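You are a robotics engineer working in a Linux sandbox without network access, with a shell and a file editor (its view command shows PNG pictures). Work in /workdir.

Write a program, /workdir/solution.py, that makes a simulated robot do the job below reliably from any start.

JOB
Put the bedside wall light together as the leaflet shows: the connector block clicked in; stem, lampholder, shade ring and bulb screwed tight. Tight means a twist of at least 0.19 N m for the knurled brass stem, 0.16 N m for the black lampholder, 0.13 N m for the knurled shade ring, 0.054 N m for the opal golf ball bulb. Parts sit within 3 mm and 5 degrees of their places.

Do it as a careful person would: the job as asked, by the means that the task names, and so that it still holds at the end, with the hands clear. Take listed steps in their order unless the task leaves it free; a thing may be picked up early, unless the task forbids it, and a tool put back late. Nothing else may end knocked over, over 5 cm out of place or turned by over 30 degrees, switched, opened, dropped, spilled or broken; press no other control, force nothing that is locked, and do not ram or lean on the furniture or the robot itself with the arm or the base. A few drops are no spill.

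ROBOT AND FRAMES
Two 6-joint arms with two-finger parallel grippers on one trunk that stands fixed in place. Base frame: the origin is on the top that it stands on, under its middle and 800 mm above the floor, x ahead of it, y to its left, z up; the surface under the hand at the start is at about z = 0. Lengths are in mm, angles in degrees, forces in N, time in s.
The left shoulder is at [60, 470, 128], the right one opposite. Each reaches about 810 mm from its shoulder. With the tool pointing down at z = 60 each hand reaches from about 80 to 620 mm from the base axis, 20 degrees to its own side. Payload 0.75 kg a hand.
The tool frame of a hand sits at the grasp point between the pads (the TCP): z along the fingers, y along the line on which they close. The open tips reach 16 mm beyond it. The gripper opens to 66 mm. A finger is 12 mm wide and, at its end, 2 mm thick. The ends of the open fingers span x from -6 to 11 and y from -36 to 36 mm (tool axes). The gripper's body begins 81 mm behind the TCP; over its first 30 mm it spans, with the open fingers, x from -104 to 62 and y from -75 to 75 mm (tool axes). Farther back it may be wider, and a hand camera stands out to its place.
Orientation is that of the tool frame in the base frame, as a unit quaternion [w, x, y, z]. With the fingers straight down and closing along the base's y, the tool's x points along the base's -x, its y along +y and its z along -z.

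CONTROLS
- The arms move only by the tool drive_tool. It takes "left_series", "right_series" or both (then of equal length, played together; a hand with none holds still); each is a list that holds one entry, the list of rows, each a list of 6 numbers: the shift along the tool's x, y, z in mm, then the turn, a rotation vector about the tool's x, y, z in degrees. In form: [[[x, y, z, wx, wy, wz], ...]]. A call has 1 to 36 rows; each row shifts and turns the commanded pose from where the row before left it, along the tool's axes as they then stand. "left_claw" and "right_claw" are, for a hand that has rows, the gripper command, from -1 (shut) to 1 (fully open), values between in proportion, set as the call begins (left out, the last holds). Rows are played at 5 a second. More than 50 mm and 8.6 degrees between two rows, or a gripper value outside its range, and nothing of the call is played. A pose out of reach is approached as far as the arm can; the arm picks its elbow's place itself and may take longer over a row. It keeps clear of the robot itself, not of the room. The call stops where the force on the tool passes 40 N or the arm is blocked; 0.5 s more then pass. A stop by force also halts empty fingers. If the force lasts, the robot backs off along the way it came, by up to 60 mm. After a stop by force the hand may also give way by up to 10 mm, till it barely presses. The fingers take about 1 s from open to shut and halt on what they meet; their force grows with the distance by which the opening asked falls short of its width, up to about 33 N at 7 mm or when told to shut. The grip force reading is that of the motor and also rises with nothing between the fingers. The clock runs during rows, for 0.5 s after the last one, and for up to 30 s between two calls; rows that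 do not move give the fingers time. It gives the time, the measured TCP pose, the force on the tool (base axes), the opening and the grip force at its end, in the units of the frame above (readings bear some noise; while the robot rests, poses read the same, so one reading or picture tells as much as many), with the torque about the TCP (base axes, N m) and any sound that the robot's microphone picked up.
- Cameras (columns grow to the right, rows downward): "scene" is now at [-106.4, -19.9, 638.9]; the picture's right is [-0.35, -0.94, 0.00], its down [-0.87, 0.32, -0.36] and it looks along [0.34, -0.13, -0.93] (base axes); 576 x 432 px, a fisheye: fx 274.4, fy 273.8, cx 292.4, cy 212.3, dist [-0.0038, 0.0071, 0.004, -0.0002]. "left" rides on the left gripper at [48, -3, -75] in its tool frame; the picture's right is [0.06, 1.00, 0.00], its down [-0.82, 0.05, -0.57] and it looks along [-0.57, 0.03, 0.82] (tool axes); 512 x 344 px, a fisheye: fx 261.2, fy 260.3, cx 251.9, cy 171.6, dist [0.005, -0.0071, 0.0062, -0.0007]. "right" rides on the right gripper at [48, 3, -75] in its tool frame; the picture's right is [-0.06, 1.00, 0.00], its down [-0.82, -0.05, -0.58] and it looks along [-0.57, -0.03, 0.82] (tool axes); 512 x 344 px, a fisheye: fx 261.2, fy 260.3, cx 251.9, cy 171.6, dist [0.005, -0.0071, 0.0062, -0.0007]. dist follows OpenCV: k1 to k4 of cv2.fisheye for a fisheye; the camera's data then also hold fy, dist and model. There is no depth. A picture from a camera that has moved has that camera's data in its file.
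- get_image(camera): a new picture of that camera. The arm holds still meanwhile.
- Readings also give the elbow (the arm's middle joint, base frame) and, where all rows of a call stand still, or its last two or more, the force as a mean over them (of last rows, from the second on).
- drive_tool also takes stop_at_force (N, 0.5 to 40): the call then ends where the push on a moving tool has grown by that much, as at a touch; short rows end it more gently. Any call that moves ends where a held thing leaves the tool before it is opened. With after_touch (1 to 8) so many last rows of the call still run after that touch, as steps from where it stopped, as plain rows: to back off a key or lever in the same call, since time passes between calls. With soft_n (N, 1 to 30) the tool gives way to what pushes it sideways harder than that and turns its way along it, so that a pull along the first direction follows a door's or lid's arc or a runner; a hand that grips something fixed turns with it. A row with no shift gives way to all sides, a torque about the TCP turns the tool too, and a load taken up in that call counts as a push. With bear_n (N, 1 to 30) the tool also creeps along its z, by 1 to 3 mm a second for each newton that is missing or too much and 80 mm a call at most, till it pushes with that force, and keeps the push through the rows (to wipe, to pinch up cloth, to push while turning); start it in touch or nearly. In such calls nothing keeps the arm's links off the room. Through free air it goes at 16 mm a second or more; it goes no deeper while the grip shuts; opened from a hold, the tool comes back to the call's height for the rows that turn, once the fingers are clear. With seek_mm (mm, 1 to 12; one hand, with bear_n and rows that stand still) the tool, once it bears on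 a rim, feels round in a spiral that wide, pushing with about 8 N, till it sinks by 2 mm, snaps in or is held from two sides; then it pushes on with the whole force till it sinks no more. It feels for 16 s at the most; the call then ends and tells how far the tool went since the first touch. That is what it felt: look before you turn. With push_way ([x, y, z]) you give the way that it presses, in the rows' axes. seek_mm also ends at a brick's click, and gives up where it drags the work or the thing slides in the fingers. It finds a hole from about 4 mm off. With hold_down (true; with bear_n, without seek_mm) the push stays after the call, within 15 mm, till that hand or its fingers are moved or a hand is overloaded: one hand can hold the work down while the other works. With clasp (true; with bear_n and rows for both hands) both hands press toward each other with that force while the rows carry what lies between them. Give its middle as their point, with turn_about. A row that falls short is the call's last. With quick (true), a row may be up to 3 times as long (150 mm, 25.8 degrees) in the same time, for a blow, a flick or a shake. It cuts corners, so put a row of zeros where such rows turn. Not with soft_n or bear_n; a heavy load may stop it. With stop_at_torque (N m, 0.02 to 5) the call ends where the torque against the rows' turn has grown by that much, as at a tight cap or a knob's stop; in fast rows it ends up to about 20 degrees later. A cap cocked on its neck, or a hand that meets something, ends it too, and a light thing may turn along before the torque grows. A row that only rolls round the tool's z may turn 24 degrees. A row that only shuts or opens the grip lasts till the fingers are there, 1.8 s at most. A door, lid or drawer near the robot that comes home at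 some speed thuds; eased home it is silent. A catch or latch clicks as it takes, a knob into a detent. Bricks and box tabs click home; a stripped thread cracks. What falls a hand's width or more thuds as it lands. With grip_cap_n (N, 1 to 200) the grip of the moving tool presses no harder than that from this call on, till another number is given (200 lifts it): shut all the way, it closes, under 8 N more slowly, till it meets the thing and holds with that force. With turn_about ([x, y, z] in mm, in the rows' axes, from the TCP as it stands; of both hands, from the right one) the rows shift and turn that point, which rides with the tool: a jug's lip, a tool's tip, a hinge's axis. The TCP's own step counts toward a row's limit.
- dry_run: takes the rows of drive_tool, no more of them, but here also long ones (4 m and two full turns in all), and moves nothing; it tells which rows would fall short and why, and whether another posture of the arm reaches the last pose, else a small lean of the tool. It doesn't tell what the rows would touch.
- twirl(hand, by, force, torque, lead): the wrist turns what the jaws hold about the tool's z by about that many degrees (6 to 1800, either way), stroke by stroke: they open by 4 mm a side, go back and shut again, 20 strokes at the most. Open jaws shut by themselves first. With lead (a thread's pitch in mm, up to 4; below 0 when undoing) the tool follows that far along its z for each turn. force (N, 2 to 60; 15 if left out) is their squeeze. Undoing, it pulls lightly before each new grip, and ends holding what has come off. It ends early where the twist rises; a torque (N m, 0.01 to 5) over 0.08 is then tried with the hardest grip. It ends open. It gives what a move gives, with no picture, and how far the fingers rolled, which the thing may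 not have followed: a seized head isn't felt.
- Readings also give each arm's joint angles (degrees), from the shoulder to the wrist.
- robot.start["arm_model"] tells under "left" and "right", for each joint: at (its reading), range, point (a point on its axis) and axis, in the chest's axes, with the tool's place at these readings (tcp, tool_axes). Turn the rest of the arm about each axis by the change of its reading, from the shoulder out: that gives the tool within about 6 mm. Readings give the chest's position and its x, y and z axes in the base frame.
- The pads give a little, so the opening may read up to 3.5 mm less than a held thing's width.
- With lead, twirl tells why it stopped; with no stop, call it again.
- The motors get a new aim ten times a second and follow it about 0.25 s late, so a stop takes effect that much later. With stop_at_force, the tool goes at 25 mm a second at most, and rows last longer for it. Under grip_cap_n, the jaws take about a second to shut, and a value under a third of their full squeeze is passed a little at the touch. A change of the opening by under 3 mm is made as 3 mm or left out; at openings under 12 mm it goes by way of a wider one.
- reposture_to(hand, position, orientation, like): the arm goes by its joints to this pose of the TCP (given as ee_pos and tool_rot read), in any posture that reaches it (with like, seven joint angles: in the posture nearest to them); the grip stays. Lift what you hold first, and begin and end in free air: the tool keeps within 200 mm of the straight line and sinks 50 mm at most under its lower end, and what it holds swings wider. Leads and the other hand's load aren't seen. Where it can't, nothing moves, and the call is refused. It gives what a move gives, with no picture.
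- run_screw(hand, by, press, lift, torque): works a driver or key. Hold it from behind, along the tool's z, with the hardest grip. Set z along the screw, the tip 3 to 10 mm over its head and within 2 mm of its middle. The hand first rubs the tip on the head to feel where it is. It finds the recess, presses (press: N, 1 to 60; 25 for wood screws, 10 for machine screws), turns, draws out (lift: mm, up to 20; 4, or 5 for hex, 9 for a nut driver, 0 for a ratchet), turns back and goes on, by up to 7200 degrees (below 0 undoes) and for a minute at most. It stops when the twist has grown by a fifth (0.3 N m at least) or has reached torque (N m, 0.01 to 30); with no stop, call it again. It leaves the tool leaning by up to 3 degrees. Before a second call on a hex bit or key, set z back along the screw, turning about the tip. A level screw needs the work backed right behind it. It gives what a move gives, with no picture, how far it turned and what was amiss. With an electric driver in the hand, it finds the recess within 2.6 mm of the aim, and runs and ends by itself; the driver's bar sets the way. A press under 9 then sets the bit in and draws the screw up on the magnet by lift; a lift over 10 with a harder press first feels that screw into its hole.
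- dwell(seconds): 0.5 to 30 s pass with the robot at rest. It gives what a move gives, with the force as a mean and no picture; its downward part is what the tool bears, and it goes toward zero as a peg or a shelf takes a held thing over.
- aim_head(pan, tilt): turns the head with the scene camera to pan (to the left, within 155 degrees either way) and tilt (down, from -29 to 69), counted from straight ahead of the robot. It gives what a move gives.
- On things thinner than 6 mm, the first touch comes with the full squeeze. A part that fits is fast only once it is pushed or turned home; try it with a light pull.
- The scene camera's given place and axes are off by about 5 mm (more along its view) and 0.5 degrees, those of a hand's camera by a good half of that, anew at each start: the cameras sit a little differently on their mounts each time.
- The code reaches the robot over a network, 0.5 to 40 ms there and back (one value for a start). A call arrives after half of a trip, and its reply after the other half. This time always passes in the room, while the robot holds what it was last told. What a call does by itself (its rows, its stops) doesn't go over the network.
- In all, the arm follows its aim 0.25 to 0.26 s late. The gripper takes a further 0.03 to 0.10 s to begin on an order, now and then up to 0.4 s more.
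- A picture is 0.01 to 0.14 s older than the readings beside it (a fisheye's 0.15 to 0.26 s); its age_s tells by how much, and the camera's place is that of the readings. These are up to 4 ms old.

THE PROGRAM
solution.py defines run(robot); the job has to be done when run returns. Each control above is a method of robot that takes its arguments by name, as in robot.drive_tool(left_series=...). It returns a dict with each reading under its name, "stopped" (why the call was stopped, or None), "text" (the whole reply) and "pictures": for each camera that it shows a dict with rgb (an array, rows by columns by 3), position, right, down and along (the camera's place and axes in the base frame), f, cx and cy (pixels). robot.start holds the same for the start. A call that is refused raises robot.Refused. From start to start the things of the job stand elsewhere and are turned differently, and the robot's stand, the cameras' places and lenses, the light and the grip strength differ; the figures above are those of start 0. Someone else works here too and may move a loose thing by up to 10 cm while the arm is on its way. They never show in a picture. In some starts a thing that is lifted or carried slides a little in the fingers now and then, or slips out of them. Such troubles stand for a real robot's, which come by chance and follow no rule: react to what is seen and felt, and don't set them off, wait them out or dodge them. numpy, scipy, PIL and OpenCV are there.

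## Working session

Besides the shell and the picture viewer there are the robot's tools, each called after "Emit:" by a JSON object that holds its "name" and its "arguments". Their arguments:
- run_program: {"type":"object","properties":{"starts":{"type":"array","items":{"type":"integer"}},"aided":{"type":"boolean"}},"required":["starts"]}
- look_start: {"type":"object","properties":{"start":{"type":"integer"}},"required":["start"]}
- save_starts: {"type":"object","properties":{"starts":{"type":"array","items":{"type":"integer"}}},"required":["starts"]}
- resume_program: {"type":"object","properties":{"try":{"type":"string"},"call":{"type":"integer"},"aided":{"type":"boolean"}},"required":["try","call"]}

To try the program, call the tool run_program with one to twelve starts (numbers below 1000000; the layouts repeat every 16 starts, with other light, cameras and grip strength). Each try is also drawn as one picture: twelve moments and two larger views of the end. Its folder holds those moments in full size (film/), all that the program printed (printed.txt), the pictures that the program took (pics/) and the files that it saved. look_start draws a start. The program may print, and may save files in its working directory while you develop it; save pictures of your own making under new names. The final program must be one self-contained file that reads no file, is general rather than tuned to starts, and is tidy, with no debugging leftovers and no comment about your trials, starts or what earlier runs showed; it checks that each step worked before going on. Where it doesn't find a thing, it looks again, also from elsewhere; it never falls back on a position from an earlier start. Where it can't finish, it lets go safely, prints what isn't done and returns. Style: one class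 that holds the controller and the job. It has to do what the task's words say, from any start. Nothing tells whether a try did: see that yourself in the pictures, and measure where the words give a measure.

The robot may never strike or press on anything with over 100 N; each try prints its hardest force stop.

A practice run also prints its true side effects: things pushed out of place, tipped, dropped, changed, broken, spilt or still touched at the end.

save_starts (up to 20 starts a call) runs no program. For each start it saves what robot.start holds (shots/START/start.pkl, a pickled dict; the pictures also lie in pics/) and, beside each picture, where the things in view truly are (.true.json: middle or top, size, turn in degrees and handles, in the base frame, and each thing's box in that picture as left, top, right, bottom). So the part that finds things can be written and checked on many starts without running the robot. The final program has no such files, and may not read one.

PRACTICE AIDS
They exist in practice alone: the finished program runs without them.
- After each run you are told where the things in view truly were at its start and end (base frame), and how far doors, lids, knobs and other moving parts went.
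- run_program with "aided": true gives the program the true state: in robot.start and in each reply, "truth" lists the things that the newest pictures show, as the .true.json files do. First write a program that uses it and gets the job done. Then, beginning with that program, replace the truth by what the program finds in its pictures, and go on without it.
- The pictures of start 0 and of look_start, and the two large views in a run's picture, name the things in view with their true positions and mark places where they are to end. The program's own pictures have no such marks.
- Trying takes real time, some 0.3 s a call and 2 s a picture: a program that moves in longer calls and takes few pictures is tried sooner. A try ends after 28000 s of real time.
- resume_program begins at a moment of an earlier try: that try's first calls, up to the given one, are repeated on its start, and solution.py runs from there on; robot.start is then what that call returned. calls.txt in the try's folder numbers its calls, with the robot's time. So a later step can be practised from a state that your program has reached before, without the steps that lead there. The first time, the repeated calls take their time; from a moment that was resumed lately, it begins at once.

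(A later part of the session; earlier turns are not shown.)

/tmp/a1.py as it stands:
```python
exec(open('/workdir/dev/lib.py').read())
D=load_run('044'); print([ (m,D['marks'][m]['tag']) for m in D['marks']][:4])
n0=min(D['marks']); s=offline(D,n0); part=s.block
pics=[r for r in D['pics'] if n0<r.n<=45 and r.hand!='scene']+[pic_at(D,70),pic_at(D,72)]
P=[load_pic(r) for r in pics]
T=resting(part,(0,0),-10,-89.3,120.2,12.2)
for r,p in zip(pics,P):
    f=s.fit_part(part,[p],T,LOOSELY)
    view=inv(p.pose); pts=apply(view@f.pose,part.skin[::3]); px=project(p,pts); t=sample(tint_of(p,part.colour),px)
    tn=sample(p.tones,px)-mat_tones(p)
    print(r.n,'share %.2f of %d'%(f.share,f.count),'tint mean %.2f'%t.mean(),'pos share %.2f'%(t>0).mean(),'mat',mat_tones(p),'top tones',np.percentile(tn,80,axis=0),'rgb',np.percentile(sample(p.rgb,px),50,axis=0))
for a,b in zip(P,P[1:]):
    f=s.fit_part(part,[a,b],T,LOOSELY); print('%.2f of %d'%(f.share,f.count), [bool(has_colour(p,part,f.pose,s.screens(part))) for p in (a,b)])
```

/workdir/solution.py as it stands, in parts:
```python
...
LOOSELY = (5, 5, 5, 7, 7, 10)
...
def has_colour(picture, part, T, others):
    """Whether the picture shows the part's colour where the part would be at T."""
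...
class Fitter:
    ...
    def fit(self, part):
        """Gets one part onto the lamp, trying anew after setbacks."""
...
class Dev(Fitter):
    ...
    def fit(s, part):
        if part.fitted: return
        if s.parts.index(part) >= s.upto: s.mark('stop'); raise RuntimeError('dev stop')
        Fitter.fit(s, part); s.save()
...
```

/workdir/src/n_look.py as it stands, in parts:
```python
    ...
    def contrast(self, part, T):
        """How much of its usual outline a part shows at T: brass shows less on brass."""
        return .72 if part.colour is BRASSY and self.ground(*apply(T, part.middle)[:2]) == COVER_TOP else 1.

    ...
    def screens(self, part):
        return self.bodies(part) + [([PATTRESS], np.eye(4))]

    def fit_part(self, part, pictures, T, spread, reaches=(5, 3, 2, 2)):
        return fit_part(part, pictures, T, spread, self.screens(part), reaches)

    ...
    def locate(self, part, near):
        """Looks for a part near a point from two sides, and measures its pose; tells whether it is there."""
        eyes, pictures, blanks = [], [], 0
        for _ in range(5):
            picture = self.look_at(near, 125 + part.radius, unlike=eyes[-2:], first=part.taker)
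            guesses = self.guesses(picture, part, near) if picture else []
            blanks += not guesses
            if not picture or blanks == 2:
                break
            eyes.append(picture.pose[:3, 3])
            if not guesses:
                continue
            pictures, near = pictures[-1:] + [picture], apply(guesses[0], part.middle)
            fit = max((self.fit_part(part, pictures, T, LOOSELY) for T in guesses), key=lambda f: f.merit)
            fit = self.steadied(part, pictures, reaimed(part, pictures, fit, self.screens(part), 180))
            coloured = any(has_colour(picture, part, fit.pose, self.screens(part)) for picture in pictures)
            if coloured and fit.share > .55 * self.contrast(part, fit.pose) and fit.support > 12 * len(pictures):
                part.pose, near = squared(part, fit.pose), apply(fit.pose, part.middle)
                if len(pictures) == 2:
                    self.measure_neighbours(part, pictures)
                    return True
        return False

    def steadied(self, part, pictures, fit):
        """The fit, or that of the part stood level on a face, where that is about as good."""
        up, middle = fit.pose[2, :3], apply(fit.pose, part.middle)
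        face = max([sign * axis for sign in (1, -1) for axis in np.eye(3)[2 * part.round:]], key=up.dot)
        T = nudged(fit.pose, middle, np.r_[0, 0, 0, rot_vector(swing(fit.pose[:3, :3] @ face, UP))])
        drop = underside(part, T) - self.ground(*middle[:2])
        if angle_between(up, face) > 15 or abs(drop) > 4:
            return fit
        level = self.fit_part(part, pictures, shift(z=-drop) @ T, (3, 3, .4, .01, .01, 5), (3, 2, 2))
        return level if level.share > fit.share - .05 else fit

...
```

```bash
cd /workdir && python3 - <<'E'
p='src/n_look.py'; t=open(p).read()
a='''            coloured = any(has_colour(picture, part, fit.pose, self.screens(part)) for picture in pictures)
            if coloured and fit.share > .55 * self.contrast(part, fit.pose) and fit.support > 12 * len(pictures):
'''
assert t.count(a)==1
t=t.replace(a,'''            if self.convincing(part, pictures, fit):
''')
a='''    def steadied(self, part, pictures, fit):
'''
assert t.count(a)==1
t=t.replace(a,'''    def convincing(self, part, pictures, fit):
        """Whether a fit shows the part: by edges and colour, or by very clear edges alone, as colours may burn out."""
        edged = fit.share > .55 * self.contrast(part, fit.pose) and fit.support > 12 * len(pictures)
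        coloured = any(has_colour(picture, part, fit.pose, self.screens(part)) for picture in pictures)
        return edged and coloured or fit.share > .8 and fit.count > 120

'''+a)
open(p,'w').write(t)
E
awk 'length>120' src/*.py; cat >> /tmp/a1.py <<'E'
for a,b in zip(P,P[1:]): print(bool(s.convincing(part,[a,b],s.fit_part(part,[a,b],T,LOOSELY))),end=' ')
E
python3 /tmp/a1.py | tail -1; echo; cat src/*.py > solution.py && python3 -m py_compile solution.py && diff dev/final_v1.py solution.py; cp solution.py dev/final_v2.py; grep -c '^class ' solution.py
```

```text
True True True True True True 
1449,1450c1449
<             coloured = any(has_colour(picture, part, fit.pose, self.screens(part)) for picture in pictures)
<             if coloured and fit.share > .55 * self.contrast(part, fit.pose) and fit.support > 12 * len(pictures):
---
>             if self.convincing(part, pictures, fit):
1455a1455,1460
> 
>     def convincing(self, part, pictures, fit):
>         """Whether a fit shows the part: by edges and colour, or by very clear edges alone, as colours may burn out."""
>         edged = fit.share > .55 * self.contrast(part, fit.pose) and fit.support > 12 * len(pictures)
>         coloured = any(has_colour(picture, part, fit.pose, self.screens(part)) for picture in pictures)
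>         return edged and coloured or fit.share > .8 and fit.count > 120
1
```

Emit:
{"name": "run_program", "arguments": {"starts": [58,64,65,66,67,69,70,71,72,73,74,78], "aided": false}}

```text
start 58: the program ran to its end; ended at 1405 s after 699 calls; force stops 0; side effects: none; picture: runs/045_start58/film.png
truly, at the start (base frame, mm): brass wall light cover middle [245.0, 200.0, 25.0], turned -90.0 degrees; brass lampholder cup middle [354.0, -29.0, 20.0], turned 3.0 degrees; enamel dish shade middle [305.0, -205.0, 25.0], turned -90.0 degrees; lever connector block middle [171.0, 110.0, 19.0], turned -10.0 degrees; knurled brass stem middle [180.0, 275.0, 24.0], turned 3.0 degrees; black lampholder middle [371.0, 69.0, 31.0], turned -60.0 degrees; knurled shade ring middle [145.0, -155.0, 19.0], turned -40.0 degrees; opal golf ball bulb middle [364.0, -356.0, 30.0], turned -81.0 degrees; drill driver chuck middle [337.0, 410.0, 208.0], turned to -0.0 degrees (shut 0.0, open 360.0); oak wall light pattress middle [260.0, -10.0, 40.0], turned -90.0 degrees; bedside wall light leaflet middle [525.0, 6.0, 133.0], turned -90.0 degrees; wall kit board middle [260.0, -10.0, 14.0], turned -90.0 degrees; arbor press ram middle [475.0, -330.0, 190.0], slid to -0.0 (shut 0.0, open 40.0); drill driver trigger middle [432.0, 410.0, 160.0], slid to -0.0 (shut 0.0, open 8.0); drill driver middle [445.0, 410.0, 144.0], turned 90.0 degrees; laser level switch middle [540.0, 300.0, 88.0], turned to -8.0 degrees (shut -8.0, open 8.0)
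truly, at the end (base frame, mm): brass wall light cover middle [261.0, -10.0, 43.0], turned -90.0 degrees; enamel dish shade middle [260.0, -9.0, 132.0], turned 102.0 degrees; knurled brass stem middle [260.0, -10.0, 83.0], turned -171.0 degrees; black lampholder middle [260.0, -10.0, 124.0], turned 174.0 degrees; knurled shade ring middle [260.0, -10.0, 129.0], turned 85.0 degrees; opal golf ball bulb middle [260.0, -10.0, 169.0], turned 45.0 degrees; drill driver chuck middle [337.0, 410.0, 208.0], turned to -0.0 degrees (shut 0.0, open 360.0); oak wall light pattress middle [260.0, -10.0, 40.0], turned -90.0 degrees; wall kit board middle [261.0, -9.0, 14.0], turned -90.0 degrees; glue gun switch middle [250.0, -620.0, 149.0], turned to -8.0 degrees (shut -8.0, open 8.0); glue gun trigger middle [241.0, -604.0, 85.0], slid to -0.0 (shut 0.0, open 12.0)
truly, parts that move: drill driver chuck turns from 0 (shut) to 360 (open) degrees: -0 at the start, -0 to -0 on the way, -0 at the end; arbor press ram slides from 0 (shut) to 40 (open) mm: -0 at the start, -0 to -0 on the way, -0 at the end; drill driver trigger slides from 0 (shut) to 8 (open) mm: -0 at the start, -0 to -0 on the way, -0 at the end; laser level switch turns from -8 (shut) to 8 (open) degrees: -8 at the start, -8 to -8 on the way, -8 at the end; drill driver battery release button slides from 0 (shut) to 4 (open) mm: -0 at the start, -0 to -0 on the way, -0 at the end; glue gun switch turns from -8 (shut) to 8 (open) degrees: -8 at the start, -8 to -8 on the way, -8 at the end; arbor press lever turns from 0 (shut) to 100 (open) degrees: -0 at the start, -0 to -0 on the way, -0 at the end; fluted dowel slides from 0 (shut) to 25 (open) mm: 0 at the start, 0 to 0 on the way, 0 at the end
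connector block: fitted
brass cover: fitted
stem: fitted
cup: fitted
lampholder: fitted
shade: fitted
shade ring: fitted
bulb: fitted
The wall light is put together.

start 64: the simulator could not run this start; take another

start 65: the program ran to its end; ended at 1325 s after 621 calls; force stops 0; side effects: none; picture: runs/045_start65/film.png
truly, at the start (base frame, mm): brass wall light cover middle [295.0, 150.0, 25.0], turned -90.0 degrees; brass lampholder cup middle [414.0, -69.0, 20.0], turned -148.0 degrees; enamel dish shade middle [355.0, -255.0, 25.0], turned -90.0 degrees; lever connector block middle [237.0, 212.0, 19.0], turned 155.0 degrees; knurled brass stem middle [236.0, 155.0, 25.0], turned 102.0 degrees; black lampholder middle [414.0, 156.0, 31.0], turned -85.0 degrees; knurled shade ring middle [228.0, -149.0, 19.0], turned -91.0 degrees; opal golf ball bulb middle [317.0, -378.0, 30.0], turned -152.0 degrees; arbor press ram middle [525.0, -380.0, 190.0], slid to -0.0 (shut 0.0, open 40.0); arbor press lever middle [575.0, -428.0, 308.0], turned to -0.0 degrees (shut 0.0, open 100.0); fluted dowel middle [525.0, -380.0, 82.0], slid to 0.0 (shut 0.0, open 25.0); glue gun switch middle [300.0, -670.0, 149.0], turned to -8.0 degrees (shut -8.0, open 8.0); dowel joint block middle [525.0, -380.0, 50.0], turned -90.0 degrees; glue gun trigger middle [291.0, -654.0, 85.0], slid to -0.0 (shut 0.0, open 12.0); drill driver chuck middle [387.0, 360.0, 208.0], turned to -0.0 degrees (shut 0.0, open 360.0); oak wall light pattress middle [310.0, -60.0, 40.0], turned -90.0 degrees
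truly, at the end (base frame, mm): brass wall light cover middle [309.0, -59.0, 43.0], turned -90.0 degrees; enamel dish shade middle [310.0, -58.0, 132.0], turned -53.0 degrees; knurled brass stem middle [309.0, -59.0, 83.0], turned 78.0 degrees; black lampholder middle [309.0, -59.0, 124.0], turned -32.0 degrees; knurled shade ring middle [309.0, -59.0, 129.0], turned -149.0 degrees; opal golf ball bulb middle [309.0, -59.0, 169.0], turned -135.0 degrees; drill driver chuck middle [387.0, 360.0, 208.0], turned to -0.0 degrees (shut 0.0, open 360.0); opened caulk cartridge middle [309.0, 447.0, 29.0], turned -94.0 degrees; oak wall light pattress middle [309.0, -59.0, 40.0], turned -90.0 degrees; wall kit board middle [310.0, -60.0, 14.0], turned -90.0 degrees
truly, parts that move: arbor press ram slides from 0 (shut) to 40 (open) mm: -0 at the start, -0 to -0 on the way, -0 at the end; arbor press lever turns from 0 (shut) to 100 (open) degrees: -0 at the start, -0 to -0 on the way, -0 at the end; fluted dowel slides from 0 (shut) to 25 (open) mm: 0 at the start, 0 to 0 on the way, 0 at the end; glue gun switch turns from -8 (shut) to 8 (open) degrees: -8 at the start, -8 to -8 on the way, -8 at the end; glue gun trigger slides from 0 (shut) to 12 (open) mm: -0 at the start, -0 to -0 on the way, -0 at the end; drill driver chuck turns from 0 (shut) to 360 (open) degrees: -0 at the start, -0 to -0 on the way, -0 at the end; drill driver trigger slides from 0 (shut) to 8 (open) mm: -0 at the start, -0 to -0 on the way, -0 at the end; laser level switch turns from -8 (shut) to 8 (open) degrees: -8 at the start, -8 to -8 on the way, -8 at the end
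connector block: fitted
brass cover: it has been moved
brass cover: fitted
stem: fitted
cup: fitted
lampholder: fitted
shade: fitted
shade ring: fitted
bulb: fitted
The wall light is put together.

start 66: the program ran to its end; ended at 1425 s after 635 calls; force stops 0; side effects: none; picture: runs/045_start66/film.png
truly, at the start (base frame, mm): brass wall light cover middle [295.0, 150.0, 25.0], turned -90.0 degrees; brass lampholder cup middle [398.0, 4.0, 20.0], turned -92.0 degrees; enamel dish shade middle [355.0, -255.0, 25.0], turned -90.0 degrees; lever connector block middle [211.0, -12.0, 19.0], turned 98.0 degrees; knurled brass stem middle [219.0, 193.0, 25.0], turned -166.0 degrees; black lampholder middle [425.0, 195.0, 31.0], turned 27.0 degrees; knurled shade ring middle [238.0, -213.0, 19.0], turned -166.0 degrees; opal golf ball bulb middle [411.0, -391.0, 30.0], turned 53.0 degrees; oak wall light pattress middle [310.0, -60.0, 40.0], turned -90.0 degrees; wall kit board middle [310.0, -60.0, 14.0], turned -90.0 degrees; arbor press ram middle [525.0, -380.0, 190.0], slid to -0.0 (shut 0.0, open 40.0); drill driver chuck middle [387.0, 360.0, 208.0], turned to -0.0 degrees (shut 0.0, open 360.0); bedside wall light leaflet middle [585.0, -57.0, 133.0], turned -88.0 degrees; arbor press lever middle [575.0, -428.0, 308.0], turned to -0.0 degrees (shut 0.0, open 100.0); drill driver trigger middle [482.0, 360.0, 160.0], slid to -0.0 (shut 0.0, open 8.0); dowel joint block middle [525.0, -380.0, 50.0], turned -90.0 degrees
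truly, at the end (base frame, mm): brass wall light cover middle [311.0, -61.0, 43.0], turned 89.0 degrees; brass lampholder cup middle [311.0, -61.0, 104.0], turned 153.0 degrees; enamel dish shade middle [311.0, -61.0, 132.0], turned 82.0 degrees; knurled brass stem middle [310.0, -61.0, 83.0], turned 22.0 degrees; black lampholder middle [310.0, -61.0, 124.0], turned 146.0 degrees; knurled shade ring middle [310.0, -61.0, 129.0], turned 34.0 degrees; opal golf ball bulb middle [310.0, -61.0, 169.0], turned -166.0 degrees; drill driver chuck middle [387.0, 360.0, 208.0], turned to -0.0 degrees (shut 0.0, open 360.0); oak wall light pattress middle [310.0, -61.0, 40.0], turned -90.0 degrees; wall kit board middle [310.0, -60.0, 14.0], turned -90.0 degrees
truly, parts that move: arbor press ram slides from 0 (shut) to 40 (open) mm: -0 at the start, -0 to -0 on the way, -0 at the end; drill driver chuck turns from 0 (shut) to 360 (open) degrees: -0 at the start, -0 to -0 on the way, -0 at the end; arbor press lever turns from 0 (shut) to 100 (open) degrees: -0 at the start, -0 to -0 on the way, -0 at the end; drill driver trigger slides from 0 (shut) to 8 (open) mm: -0 at the start, -0 to -0 on the way, -0 at the end; drill driver battery release button slides from 0 (shut) to 4 (open) mm: -0 at the start, -0 to -0 on the way, -0 at the end; drill driver direction switch slides from 0 (shut) to 8 (open) mm: 0 at the start, 0 to 0 on the way, 0 at the end; glue gun switch turns from -8 (shut) to 8 (open) degrees: -8 at the start, -8 to -8 on the way, -8 at the end; glue gun trigger slides from 0 (shut) to 12 (open) mm: -0 at the start, -0 to -0 on the way, -0 at the end
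connector block: fitted
brass cover: it has been moved
brass cover: fitted
stem: fitted
cup: fitted
lampholder: fitted
shade: fitted
shade ring: fitted
bulb: fitted
The wall light is put together.

start 67: the program ran to its end; ended at 1257 s after 586 calls; force stops 0; side effects: none; picture: runs/045_start67/film.png
truly, at the start (base frame, mm): brass wall light cover middle [257.0, 160.0, 25.0], turned 98.0 degrees; brass lampholder cup middle [335.0, 150.0, 20.0], turned -90.0 degrees; enamel dish shade middle [305.0, -205.0, 25.0], turned -90.0 degrees; lever connector block middle [172.0, 269.0, 19.0], turned -147.0 degrees; knurled brass stem middle [189.0, 205.0, 25.0], turned 11.0 degrees; black lampholder middle [357.0, 209.0, 31.0], turned -57.0 degrees; knurled shade ring middle [180.0, -170.0, 19.0], turned -90.0 degrees; opal golf ball bulb middle [395.0, -330.0, 35.0], turned 123.0 degrees; arbor press ram middle [475.0, -330.0, 190.0], slid to -0.0 (shut 0.0, open 40.0); oak wall light pattress middle [260.0, -10.0, 40.0], turned -90.0 degrees; wall kit board middle [260.0, -10.0, 14.0], turned -90.0 degrees; bedside wall light leaflet middle [536.0, -14.0, 133.0], turned -92.0 degrees; fluted dowel middle [475.0, -330.0, 82.0], slid to 0.0 (shut 0.0, open 25.0); arbor press lever middle [525.0, -378.0, 308.0], turned to -0.0 degrees (shut 0.0, open 100.0); dowel joint block middle [475.0, -330.0, 50.0], turned -90.0 degrees; drill driver chuck middle [337.0, 410.0, 208.0], turned to -0.0 degrees (shut 0.0, open 360.0)
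truly, at the end (base frame, mm): brass wall light cover middle [259.0, -11.0, 43.0], turned 90.0 degrees; brass lampholder cup middle [259.0, -11.0, 104.0], turned -67.0 degrees; enamel dish shade middle [260.0, -11.0, 132.0], turned 95.0 degrees; black lampholder middle [259.0, -11.0, 124.0], turned -107.0 degrees; knurled shade ring middle [259.0, -11.0, 129.0], turned 24.0 degrees; opal golf ball bulb middle [259.0, -11.0, 169.0], turned -180.0 degrees; drill driver chuck middle [337.0, 410.0, 208.0], turned to -0.0 degrees (shut 0.0, open 360.0); glue gun switch middle [250.0, -620.0, 149.0], turned to -8.0 degrees (shut -8.0, open 8.0); oak wall light pattress middle [259.0, -11.0, 40.0], turned -90.0 degrees; wall kit board middle [260.0, -11.0, 14.0], turned -90.0 degrees; glue gun middle [236.0, -596.0, 73.0], turned -150.0 degrees
truly, parts that move: arbor press ram slides from 0 (shut) to 40 (open) mm: -0 at the start, -0 to -0 on the way, -0 at the end; fluted dowel slides from 0 (shut) to 25 (open) mm: 0 at the start, 0 to 0 on the way, 0 at the end; arbor press lever turns from 0 (shut) to 100 (open) degrees: -0 at the start, -0 to -0 on the way, -0 at the end; drill driver chuck turns from 0 (shut) to 360 (open) degrees: -0 at the start, -0 to -0 on the way, -0 at the end; glue gun switch turns from -8 (shut) to 8 (open) degrees: -8 at the start, -8 to -8 on the way, -8 at the end; glue gun trigger slides from 0 (shut) to 12 (open) mm: -0 at the start, -0 to -0 on the way, -0 at the end; drill driver battery release button slides from 0 (shut) to 4 (open) mm: -0 at the start, -0 to -0 on the way, -0 at the end; laser level switch turns from -8 (shut) to 8 (open) degrees: -8 at the start, -8 to -8 on the way, -8 at the end
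connector block: fitted
brass cover: fitted
stem: fitted
cup: fitted
lampholder: fitted
shade: fitted
shade ring: fitted
bulb: fitted
The wall light is put together.

start 69: the program ran to its end; ended at 1319 s after 636 calls; force stops 0; side effects: none; picture: runs/045_start69/film.png
truly, at the start (base frame, mm): brass wall light cover middle [306.0, 285.0, 25.0], turned -84.0 degrees; brass lampholder cup middle [377.0, 217.0, 20.0], turned -7.0 degrees; enamel dish shade middle [355.0, -105.0, 25.0], turned -90.0 degrees; lever connector block middle [206.0, 187.0, 19.0], turned -164.0 degrees; knurled brass stem middle [229.0, 271.0, 25.0], turned 144.0 degrees; black lampholder middle [429.0, 350.0, 31.0], turned 45.0 degrees; knurled shade ring middle [230.0, -70.0, 19.0], turned -90.0 degrees; opal golf ball bulb middle [444.0, -395.0, 18.0], turned 140.0 degrees; oak wall light pattress middle [310.0, 90.0, 40.0], turned -90.0 degrees; drill driver chuck middle [387.0, 510.0, 208.0], turned to -0.0 degrees (shut 0.0, open 360.0); wall kit board middle [310.0, 90.0, 14.0], turned -90.0 degrees; drill driver trigger middle [482.0, 510.0, 160.0], slid to -0.0 (shut 0.0, open 8.0); drill driver direction switch middle [512.0, 506.0, 175.0], slid to 0.0 (shut 0.0, open 8.0); drill driver middle [495.0, 510.0, 144.0], turned 90.0 degrees; bedside wall light leaflet middle [563.0, 88.0, 133.0], turned -89.0 degrees; laser level switch middle [590.0, 400.0, 88.0], turned to -8.0 degrees (shut -8.0, open 8.0)
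truly, at the end (base frame, mm): brass wall light cover middle [312.0, 89.0, 43.0], turned -90.0 degrees; brass lampholder cup middle [311.0, 89.0, 104.0], turned -31.0 degrees; enamel dish shade middle [312.0, 89.0, 132.0], turned -23.0 degrees; knurled brass stem middle [311.0, 89.0, 83.0], turned -15.0 degrees; black lampholder middle [311.0, 89.0, 124.0], turned -160.0 degrees; knurled shade ring middle [311.0, 89.0, 129.0], turned 80.0 degrees; opal golf ball bulb middle [311.0, 89.0, 169.0], turned 67.0 degrees; glue gun switch middle [300.0, -520.0, 149.0], turned to -8.0 degrees (shut -8.0, open 8.0); glue gun middle [286.0, -496.0, 73.0], turned -150.0 degrees; oak wall light pattress middle [311.0, 89.0, 40.0], turned -91.0 degrees; wall kit board middle [311.0, 89.0, 14.0], turned -90.0 degrees
truly, parts that move: drill driver chuck turns from 0 (shut) to 360 (open) degrees: -0 at the start, -0 to -0 on the way, -0 at the end; drill driver trigger slides from 0 (shut) to 8 (open) mm: -0 at the start, -0 to -0 on the way, -0 at the end; drill driver direction switch slides from 0 (shut) to 8 (open) mm: 0 at the start, 0 to 0 on the way, 0 at the end; laser level switch turns from -8 (shut) to 8 (open) degrees: -8 at the start, -8 to -8 on the way, -8 at the end; arbor press ram slides from 0 (shut) to 40 (open) mm: -0 at the start, -0 to -0 on the way, -0 at the end; glue gun switch turns from -8 (shut) to 8 (open) degrees: -8 at the start, -8 to -8 on the way, -8 at the end; glue gun trigger slides from 0 (shut) to 12 (open) mm: -0 at the start, -0 to -0 on the way, -0 at the end; drill driver battery release button slides from 0 (shut) to 4 (open) mm: -0 at the start, -0 to -0 on the way, -0 at the end
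connector block: fitted
brass cover: fitted
stem: fitted
cup: fitted
lampholder: fitted
shade: fitted
shade ring: fitted
bulb: fitted
The wall light is put together.

start 70: the program ran to its end; ended at 1341 s after 605 calls; force stops 0; side effects: none; picture: runs/045_start70/film.png
truly, at the start (base frame, mm): brass wall light cover middle [245.0, 200.0, 25.0], turned -90.0 degrees; brass lampholder cup middle [367.0, 92.0, 20.0], turned 90.0 degrees; enamel dish shade middle [305.0, -205.0, 25.0], turned -90.0 degrees; lever connector block middle [158.0, 21.0, 19.0], turned 0.0 degrees; knurled brass stem middle [184.0, -33.0, 25.0], turned -107.0 degrees; black lampholder middle [324.0, 199.0, 31.0], turned -129.0 degrees; knurled shade ring middle [116.0, -153.0, 17.0], turned -110.0 degrees; opal golf ball bulb middle [390.0, -375.0, 35.0], turned 145.0 degrees; arbor press ram middle [475.0, -330.0, 190.0], slid to -0.0 (shut 0.0, open 40.0); fluted dowel middle [475.0, -330.0, 82.0], slid to 0.0 (shut 0.0, open 25.0); arbor press lever middle [525.0, -378.0, 308.0], turned to -0.0 degrees (shut 0.0, open 100.0); dowel joint block middle [475.0, -330.0, 50.0], turned -90.0 degrees; oak wall light pattress middle [260.0, -10.0, 40.0], turned -90.0 degrees; bedside wall light leaflet middle [528.0, -26.0, 133.0], turned -88.0 degrees; wall kit board middle [260.0, -10.0, 14.0], turned -90.0 degrees; laser level switch middle [540.0, 300.0, 88.0], turned to -8.0 degrees (shut -8.0, open 8.0)
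truly, at the end (base frame, mm): brass wall light cover middle [259.0, -12.0, 43.0], turned -90.0 degrees; enamel dish shade middle [259.0, -11.0, 132.0], turned 97.0 degrees; knurled brass stem middle [259.0, -12.0, 83.0], turned -19.0 degrees; black lampholder middle [259.0, -12.0, 124.0], turned -167.0 degrees; knurled shade ring middle [259.0, -12.0, 129.0], turned -73.0 degrees; opal golf ball bulb middle [259.0, -12.0, 169.0], turned -122.0 degrees; drill driver chuck middle [337.0, 410.0, 208.0], turned to -0.0 degrees (shut 0.0, open 360.0); oak wall light pattress middle [259.0, -12.0, 40.0], turned -90.0 degrees; wall kit board middle [260.0, -11.0, 14.0], turned -90.0 degrees; glue gun switch middle [250.0, -620.0, 149.0], turned to -8.0 degrees (shut -8.0, open 8.0); glue gun trigger middle [241.0, -604.0, 85.0], slid to -0.0 (shut 0.0, open 12.0); drill driver trigger middle [432.0, 410.0, 160.0], slid to -0.0 (shut 0.0, open 8.0)
truly, parts that move: arbor press ram slides from 0 (shut) to 40 (open) mm: -0 at the start, -0 to -0 on the way, -0 at the end; fluted dowel slides from 0 (shut) to 25 (open) mm: 0 at the start, 0 to 0 on the way, 0 at the end; arbor press lever turns from 0 (shut) to 100 (open) degrees: -0 at the start, -0 to -0 on the way, -0 at the end; laser level switch turns from -8 (shut) to 8 (open) degrees: -8 at the start, -8 to -8 on the way, -8 at the end; drill driver trigger slides from 0 (shut) to 8 (open) mm: -0 at the start, -0 to -0 on the way, -0 at the end; drill driver battery release button slides from 0 (shut) to 4 (open) mm: -0 at the start, -0 to -0 on the way, -0 at the end; glue gun switch turns from -8 (shut) to 8 (open) degrees: -8 at the start, -8 to -8 on the way, -8 at the end; spare battery release button slides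 from 0 (shut) to 4 (open) mm: -0 at the start, -0 to -0 on the way, -0 at the end
connector block: fitted
brass cover: fitted
stem: it has slid too far in the fingers
stem: fitted
cup: fitted
lampholder: fitted
shade: fitted
shade ring: fitted
bulb: fitted
The wall light is put together.

start 71: the program ran to its end; ended at 1311 s after 614 calls; force stops 0; side effects: none; picture: runs/045_start71/film.png
truly, at the start (base frame, mm): brass wall light cover middle [253.0, 237.0, 25.0], turned -75.0 degrees; brass lampholder cup middle [253.0, 114.0, 20.0], turned 41.0 degrees; enamel dish shade middle [305.0, -205.0, 25.0], turned -90.0 degrees; lever connector block middle [183.0, -55.0, 19.0], turned 6.0 degrees; knurled brass stem middle [162.0, 205.0, 25.0], turned 67.0 degrees; black lampholder middle [345.0, -57.0, 31.0], turned -65.0 degrees; knurled shade ring middle [114.0, -157.0, 16.0], turned -120.0 degrees; opal golf ball bulb middle [292.0, -316.0, 30.0], turned 56.0 degrees; drill driver chuck middle [337.0, 410.0, 208.0], turned to -0.0 degrees (shut 0.0, open 360.0); oak wall light pattress middle [260.0, -10.0, 40.0], turned -90.0 degrees; wall kit board middle [260.0, -10.0, 14.0], turned -90.0 degrees; drill driver trigger middle [432.0, 410.0, 160.0], slid to -0.0 (shut 0.0, open 8.0); drill driver direction switch middle [462.0, 406.0, 175.0], slid to 0.0 (shut 0.0, open 8.0); bedside wall light leaflet middle [535.0, -6.0, 133.0], turned -89.0 degrees; drill driver middle [445.0, 410.0, 144.0], turned 90.0 degrees; laser level switch middle [540.0, 300.0, 88.0], turned to -8.0 degrees (shut -8.0, open 8.0)
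truly, at the end (base frame, mm): brass wall light cover middle [260.0, -9.0, 43.0], turned 90.0 degrees; enamel dish shade middle [261.0, -9.0, 132.0], turned 84.0 degrees; knurled brass stem middle [261.0, -9.0, 83.0], turned -153.0 degrees; black lampholder middle [261.0, -9.0, 124.0], turned -44.0 degrees; knurled shade ring middle [261.0, -9.0, 129.0], turned -91.0 degrees; opal golf ball bulb middle [261.0, -9.0, 169.0], turned -63.0 degrees; drill driver chuck middle [337.0, 410.0, 208.0], turned to -0.0 degrees (shut 0.0, open 360.0); glue gun switch middle [250.0, -620.0, 149.0], turned to -8.0 degrees (shut -8.0, open 8.0); glue gun trigger middle [241.0, -604.0, 85.0], slid to -0.0 (shut 0.0, open 12.0); oak wall light pattress middle [261.0, -9.0, 40.0], turned -90.0 degrees; wall kit board middle [260.0, -9.0, 14.0], turned -90.0 degrees
truly, parts that move: drill driver chuck turns from 0 (shut) to 360 (open) degrees: -0 at the start, -0 to -0 on the way, -0 at the end; drill driver trigger slides from 0 (shut) to 8 (open) mm: -0 at the start, -0 to -0 on the way, -0 at the end; drill driver direction switch slides from 0 (shut) to 8 (open) mm: 0 at the start, 0 to 0 on the way, 0 at the end; laser level switch turns from -8 (shut) to 8 (open) degrees: -8 at the start, -8 to -8 on the way, -8 at the end; drill driver battery release button slides from 0 (shut) to 4 (open) mm: -0 at the start, -0 to -0 on the way, -0 at the end; arbor press ram slides from 0 (shut) to 40 (open) mm: -0 at the start, -0 to -0 on the way, -0 at the end; glue gun switch turns from -8 (shut) to 8 (open) degrees: -8 at the start, -8 to -8 on the way, -8 at the end; glue gun trigger slides from 0 (shut) to 12 (open) mm: -0 at the start, -0 to -0 on the way, -0 at the end
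connector block: fitted
brass cover: it has been moved
brass cover: fitted
stem: fitted
cup: fitted
lampholder: fitted
shade: fitted
shade ring: fitted
bulb: fitted
The wall light is put together.

start 72: the program ran to its end; ended at 1327 s after 640 calls; force stops 0; side effects: none; picture: runs/045_start72/film.png
truly, at the start (base frame, mm): brass wall light cover middle [295.0, 250.0, 25.0], turned -90.0 degrees; brass lampholder cup middle [410.0, 58.0, 20.0], turned -89.0 degrees; enamel dish shade middle [355.0, -155.0, 25.0], turned -90.0 degrees; lever connector block middle [210.0, 223.0, 19.0], turned 25.0 degrees; knurled brass stem middle [237.0, 83.0, 25.0], turned -155.0 degrees; black lampholder middle [371.0, 278.0, 31.0], turned 139.0 degrees; knurled shade ring middle [196.0, -111.0, 19.0], turned 37.0 degrees; opal golf ball bulb middle [310.0, -319.0, 27.0], turned -150.0 degrees; oak wall light pattress middle [310.0, 40.0, 40.0], turned -90.0 degrees; wall kit board middle [310.0, 40.0, 14.0], turned -90.0 degrees; bedside wall light leaflet middle [568.0, 58.0, 133.0], turned -90.0 degrees; drill driver chuck middle [387.0, 460.0, 208.0], turned to -0.0 degrees (shut 0.0, open 360.0); arbor press ram middle [525.0, -280.0, 190.0], slid to -0.0 (shut 0.0, open 40.0); drill driver trigger middle [482.0, 460.0, 160.0], slid to -0.0 (shut 0.0, open 8.0); drill driver direction switch middle [512.0, 456.0, 175.0], slid to 0.0 (shut 0.0, open 8.0); drill driver middle [495.0, 460.0, 144.0], turned 90.0 degrees
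truly, at the end (base frame, mm): brass wall light cover middle [311.0, 41.0, 43.0], turned 90.0 degrees; brass lampholder cup middle [311.0, 41.0, 104.0], turned -112.0 degrees; enamel dish shade middle [309.0, 40.0, 132.0], turned 50.0 degrees; knurled brass stem middle [310.0, 40.0, 83.0], turned 3.0 degrees; black lampholder middle [310.0, 40.0, 124.0], turned -76.0 degrees; knurled shade ring middle [310.0, 40.0, 129.0], turned -22.0 degrees; opal golf ball bulb middle [310.0, 40.0, 169.0], turned -160.0 degrees; glue gun switch middle [300.0, -570.0, 149.0], turned to -8.0 degrees (shut -8.0, open 8.0); drill driver chuck middle [387.0, 460.0, 208.0], turned to -0.0 degrees (shut 0.0, open 360.0); glue gun middle [286.0, -546.0, 73.0], turned -150.0 degrees; oak wall light pattress middle [310.0, 40.0, 40.0], turned -89.0 degrees
truly, parts that move: drill driver chuck turns from 0 (shut) to 360 (open) degrees: -0 at the start, -0 to -0 on the way, -0 at the end; arbor press ram slides from 0 (shut) to 40 (open) mm: -0 at the start, -0 to -0 on the way, -0 at the end; drill driver trigger slides from 0 (shut) to 8 (open) mm: -0 at the start, -0 to -0 on the way, -0 at the end; drill driver direction switch slides from 0 (shut) to 8 (open) mm: 0 at the start, 0 to 0 on the way, 0 at the end; fluted dowel slides from 0 (shut) to 25 (open) mm: 0 at the start, 0 to 0 on the way, 0 at the end; glue gun switch turns from -8 (shut) to 8 (open) degrees: -8 at the start, -8 to -8 on the way, -8 at the end; glue gun trigger slides from 0 (shut) to 12 (open) mm: -0 at the start, -0 to -0 on the way, -0 at the end; drill driver battery release button slides from 0 (shut) to 4 (open) mm: -0 at the start, -0 to -0 on the way, -0 at the end
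connector block: fitted
brass cover: fitted
stem: fitted
cup: fitted
lampholder: fitted
shade: fitted
shade ring: fitted
bulb: fitted
The wall light is put together.

start 73: the program ran to its end; ended at 1360 s after 652 calls; force stops 0; side effects: none; picture: runs/045_start73/film.png
truly, at the start (base frame, mm): brass wall light cover middle [350.0, 190.0, 25.0], turned 8.0 degrees; brass lampholder cup middle [408.0, 73.0, 20.0], turned -44.0 degrees; enamel dish shade middle [355.0, -155.0, 25.0], turned -90.0 degrees; lever connector block middle [236.0, 67.0, 19.0], turned 140.0 degrees; knurled brass stem middle [236.0, 136.0, 25.0], turned 37.0 degrees; black lampholder middle [427.0, 260.0, 31.0], turned -97.0 degrees; knurled shade ring middle [193.0, -110.0, 19.0], turned -123.0 degrees; opal golf ball bulb middle [325.0, -298.0, 35.0], turned -171.0 degrees; oak wall light pattress middle [310.0, 40.0, 40.0], turned -90.0 degrees; wall kit board middle [310.0, 40.0, 14.0], turned -90.0 degrees; arbor press ram middle [525.0, -280.0, 190.0], slid to -0.0 (shut 0.0, open 40.0); bedside wall light leaflet middle [566.0, 49.0, 133.0], turned -90.0 degrees; dowel joint block middle [525.0, -280.0, 50.0], turned -90.0 degrees; drill driver chuck middle [387.0, 460.0, 208.0], turned to -0.0 degrees (shut 0.0, open 360.0); arbor press lever middle [575.0, -328.0, 308.0], turned to -0.0 degrees (shut 0.0, open 100.0); drill driver trigger middle [482.0, 460.0, 160.0], slid to -0.0 (shut 0.0, open 8.0)
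truly, at the end (base frame, mm): brass wall light cover middle [312.0, 39.0, 43.0], turned -90.0 degrees; enamel dish shade middle [312.0, 39.0, 132.0], turned 51.0 degrees; knurled brass stem middle [311.0, 40.0, 83.0], turned -31.0 degrees; black lampholder middle [311.0, 40.0, 124.0], turned -34.0 degrees; knurled shade ring middle [311.0, 40.0, 129.0], turned 178.0 degrees; opal golf ball bulb middle [311.0, 40.0, 169.0], turned -63.0 degrees; glue gun switch middle [300.0, -570.0, 149.0], turned to -8.0 degrees (shut -8.0, open 8.0); glue gun trigger middle [291.0, -554.0, 85.0], slid to -0.0 (shut 0.0, open 12.0); drill driver chuck middle [387.0, 460.0, 208.0], turned to -0.0 degrees (shut 0.0, open 360.0); oak wall light pattress middle [311.0, 40.0, 40.0], turned -90.0 degrees
truly, parts that move: arbor press ram slides from 0 (shut) to 40 (open) mm: -0 at the start, -0 to -0 on the way, -0 at the end; drill driver chuck turns from 0 (shut) to 360 (open) degrees: -0 at the start, -0 to -0 on the way, -0 at the end; arbor press lever turns from 0 (shut) to 100 (open) degrees: -0 at the start, -0 to -0 on the way, -0 at the end; drill driver trigger slides from 0 (shut) to 8 (open) mm: -0 at the start, -0 to -0 on the way, -0 at the end; drill driver battery release button slides from 0 (shut) to 4 (open) mm: -0 at the start, -0 to -0 on the way, -0 at the end; glue gun switch turns from -8 (shut) to 8 (open) degrees: -8 at the start, -8 to -8 on the way, -8 at the end; laser level switch turns from -8 (shut) to 8 (open) degrees: -8 at the start, -8 to -8 on the way, -8 at the end; fluted dowel slides from 0 (shut) to 25 (open) mm: 0 at the start, 0 to 0 on the way, 0 at the end
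connector block: fitted
brass cover: fitted
stem: fitted
cup: fitted
lampholder: fitted
shade: fitted
shade ring: fitted
bulb: fitted
The wall light is put together.

start 74: the program ran to its end; ended at 1491 s after 720 calls; force stops 0; side effects: none; picture: runs/045_start74/film.png
truly, at the start (base frame, mm): brass wall light cover middle [245.0, 200.0, 25.0], turned -90.0 degrees; brass lampholder cup middle [354.0, -29.0, 20.0], turned 3.0 degrees; enamel dish shade middle [305.0, -205.0, 25.0], turned -90.0 degrees; lever connector block middle [171.0, 110.0, 19.0], turned -10.0 degrees; knurled brass stem middle [180.0, 275.0, 24.0], turned 3.0 degrees; black lampholder middle [371.0, 69.0, 31.0], turned -60.0 degrees; knurled shade ring middle [145.0, -155.0, 19.0], turned -40.0 degrees; opal golf ball bulb middle [364.0, -356.0, 30.0], turned -81.0 degrees; drill driver chuck middle [337.0, 410.0, 208.0], turned to -0.0 degrees (shut 0.0, open 360.0); drill driver trigger middle [432.0, 410.0, 160.0], slid to -0.0 (shut 0.0, open 8.0); drill driver direction switch middle [462.0, 406.0, 175.0], slid to 0.0 (shut 0.0, open 8.0); oak wall light pattress middle [260.0, -10.0, 40.0], turned -90.0 degrees; drill driver middle [445.0, 410.0, 144.0], turned 90.0 degrees; bedside wall light leaflet middle [525.0, 6.0, 133.0], turned -90.0 degrees; wall kit board middle [260.0, -10.0, 14.0], turned -90.0 degrees; laser level switch middle [540.0, 300.0, 88.0], turned to -8.0 degrees (shut -8.0, open 8.0)
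truly, at the end (base frame, mm): brass wall light cover middle [259.0, -10.0, 43.0], turned -90.0 degrees; enamel dish shade middle [260.0, -11.0, 132.0], turned 101.0 degrees; knurled brass stem middle [260.0, -10.0, 83.0], turned -164.0 degrees; black lampholder middle [260.0, -10.0, 124.0], turned 167.0 degrees; knurled shade ring middle [260.0, -10.0, 129.0], turned 64.0 degrees; opal golf ball bulb middle [260.0, -10.0, 169.0], turned 29.0 degrees; drill driver chuck middle [337.0, 410.0, 208.0], turned to -0.0 degrees (shut 0.0, open 360.0); oak wall light pattress middle [260.0, -10.0, 40.0], turned -90.0 degrees; wall kit board middle [260.0, -10.0, 14.0], turned -90.0 degrees; glue gun switch middle [250.0, -620.0, 149.0], turned to -8.0 degrees (shut -8.0, open 8.0)
truly, parts that move: drill driver chuck turns from 0 (shut) to 360 (open) degrees: -0 at the start, -0 to -0 on the way, -0 at the end; drill driver trigger slides from 0 (shut) to 8 (open) mm: -0 at the start, -0 to -0 on the way, -0 at the end; drill driver direction switch slides from 0 (shut) to 8 (open) mm: 0 at the start, 0 to 0 on the way, 0 at the end; laser level switch turns from -8 (shut) to 8 (open) degrees: -8 at the start, -8 to -8 on the way, -8 at the end; arbor press ram slides from 0 (shut) to 40 (open) mm: -0 at the start, -0 to -0 on the way, -0 at the end; drill driver battery release button slides from 0 (shut) to 4 (open) mm: -0 at the start, -0 to -0 on the way, -0 at the end; fluted dowel slides from 0 (shut) to 25 (open) mm: 0 at the start, 0 to 0 on the way, 0 at the end; arbor press lever turns from 0 (shut) to 100 (open) degrees: -0 at the start, -0 to -0 on the way, -0 at the end
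connector block: fitted
brass cover: fitted
stem: fitted
cup: fitted
lampholder: fitted
shade: fitted
shade ring: it is no longer on its thread
shade ring: fitted
bulb: fitted
The wall light is put together.

start 78: the simulator could not run this start; take another
```

```bash
cd /workdir && cmp solution.py dev/final_v2.py && echo same && ls runs | sed 's/.*start//' | sort -n | uniq | tr '\n' ' '
```

```text
same
0 1 2 3 4 5 6 7 8 9 10 11 12 13 14 16 17 18 19 20 21 22 23 24 25 26 27 28 29 30 31 32 33 34 35 36 37 38 39 40 41 42 43 44 45 46 47 48 49 50 51 53 54 55 56 57 58 59 60 61 63 65 66 67 68 69 70 71 72 73 74 96 97 98 99 100 101 102 103 104 105 106 107 108 109 110 112 113 114 115 116 117 118 119 120 121 122 123 124 125 
```

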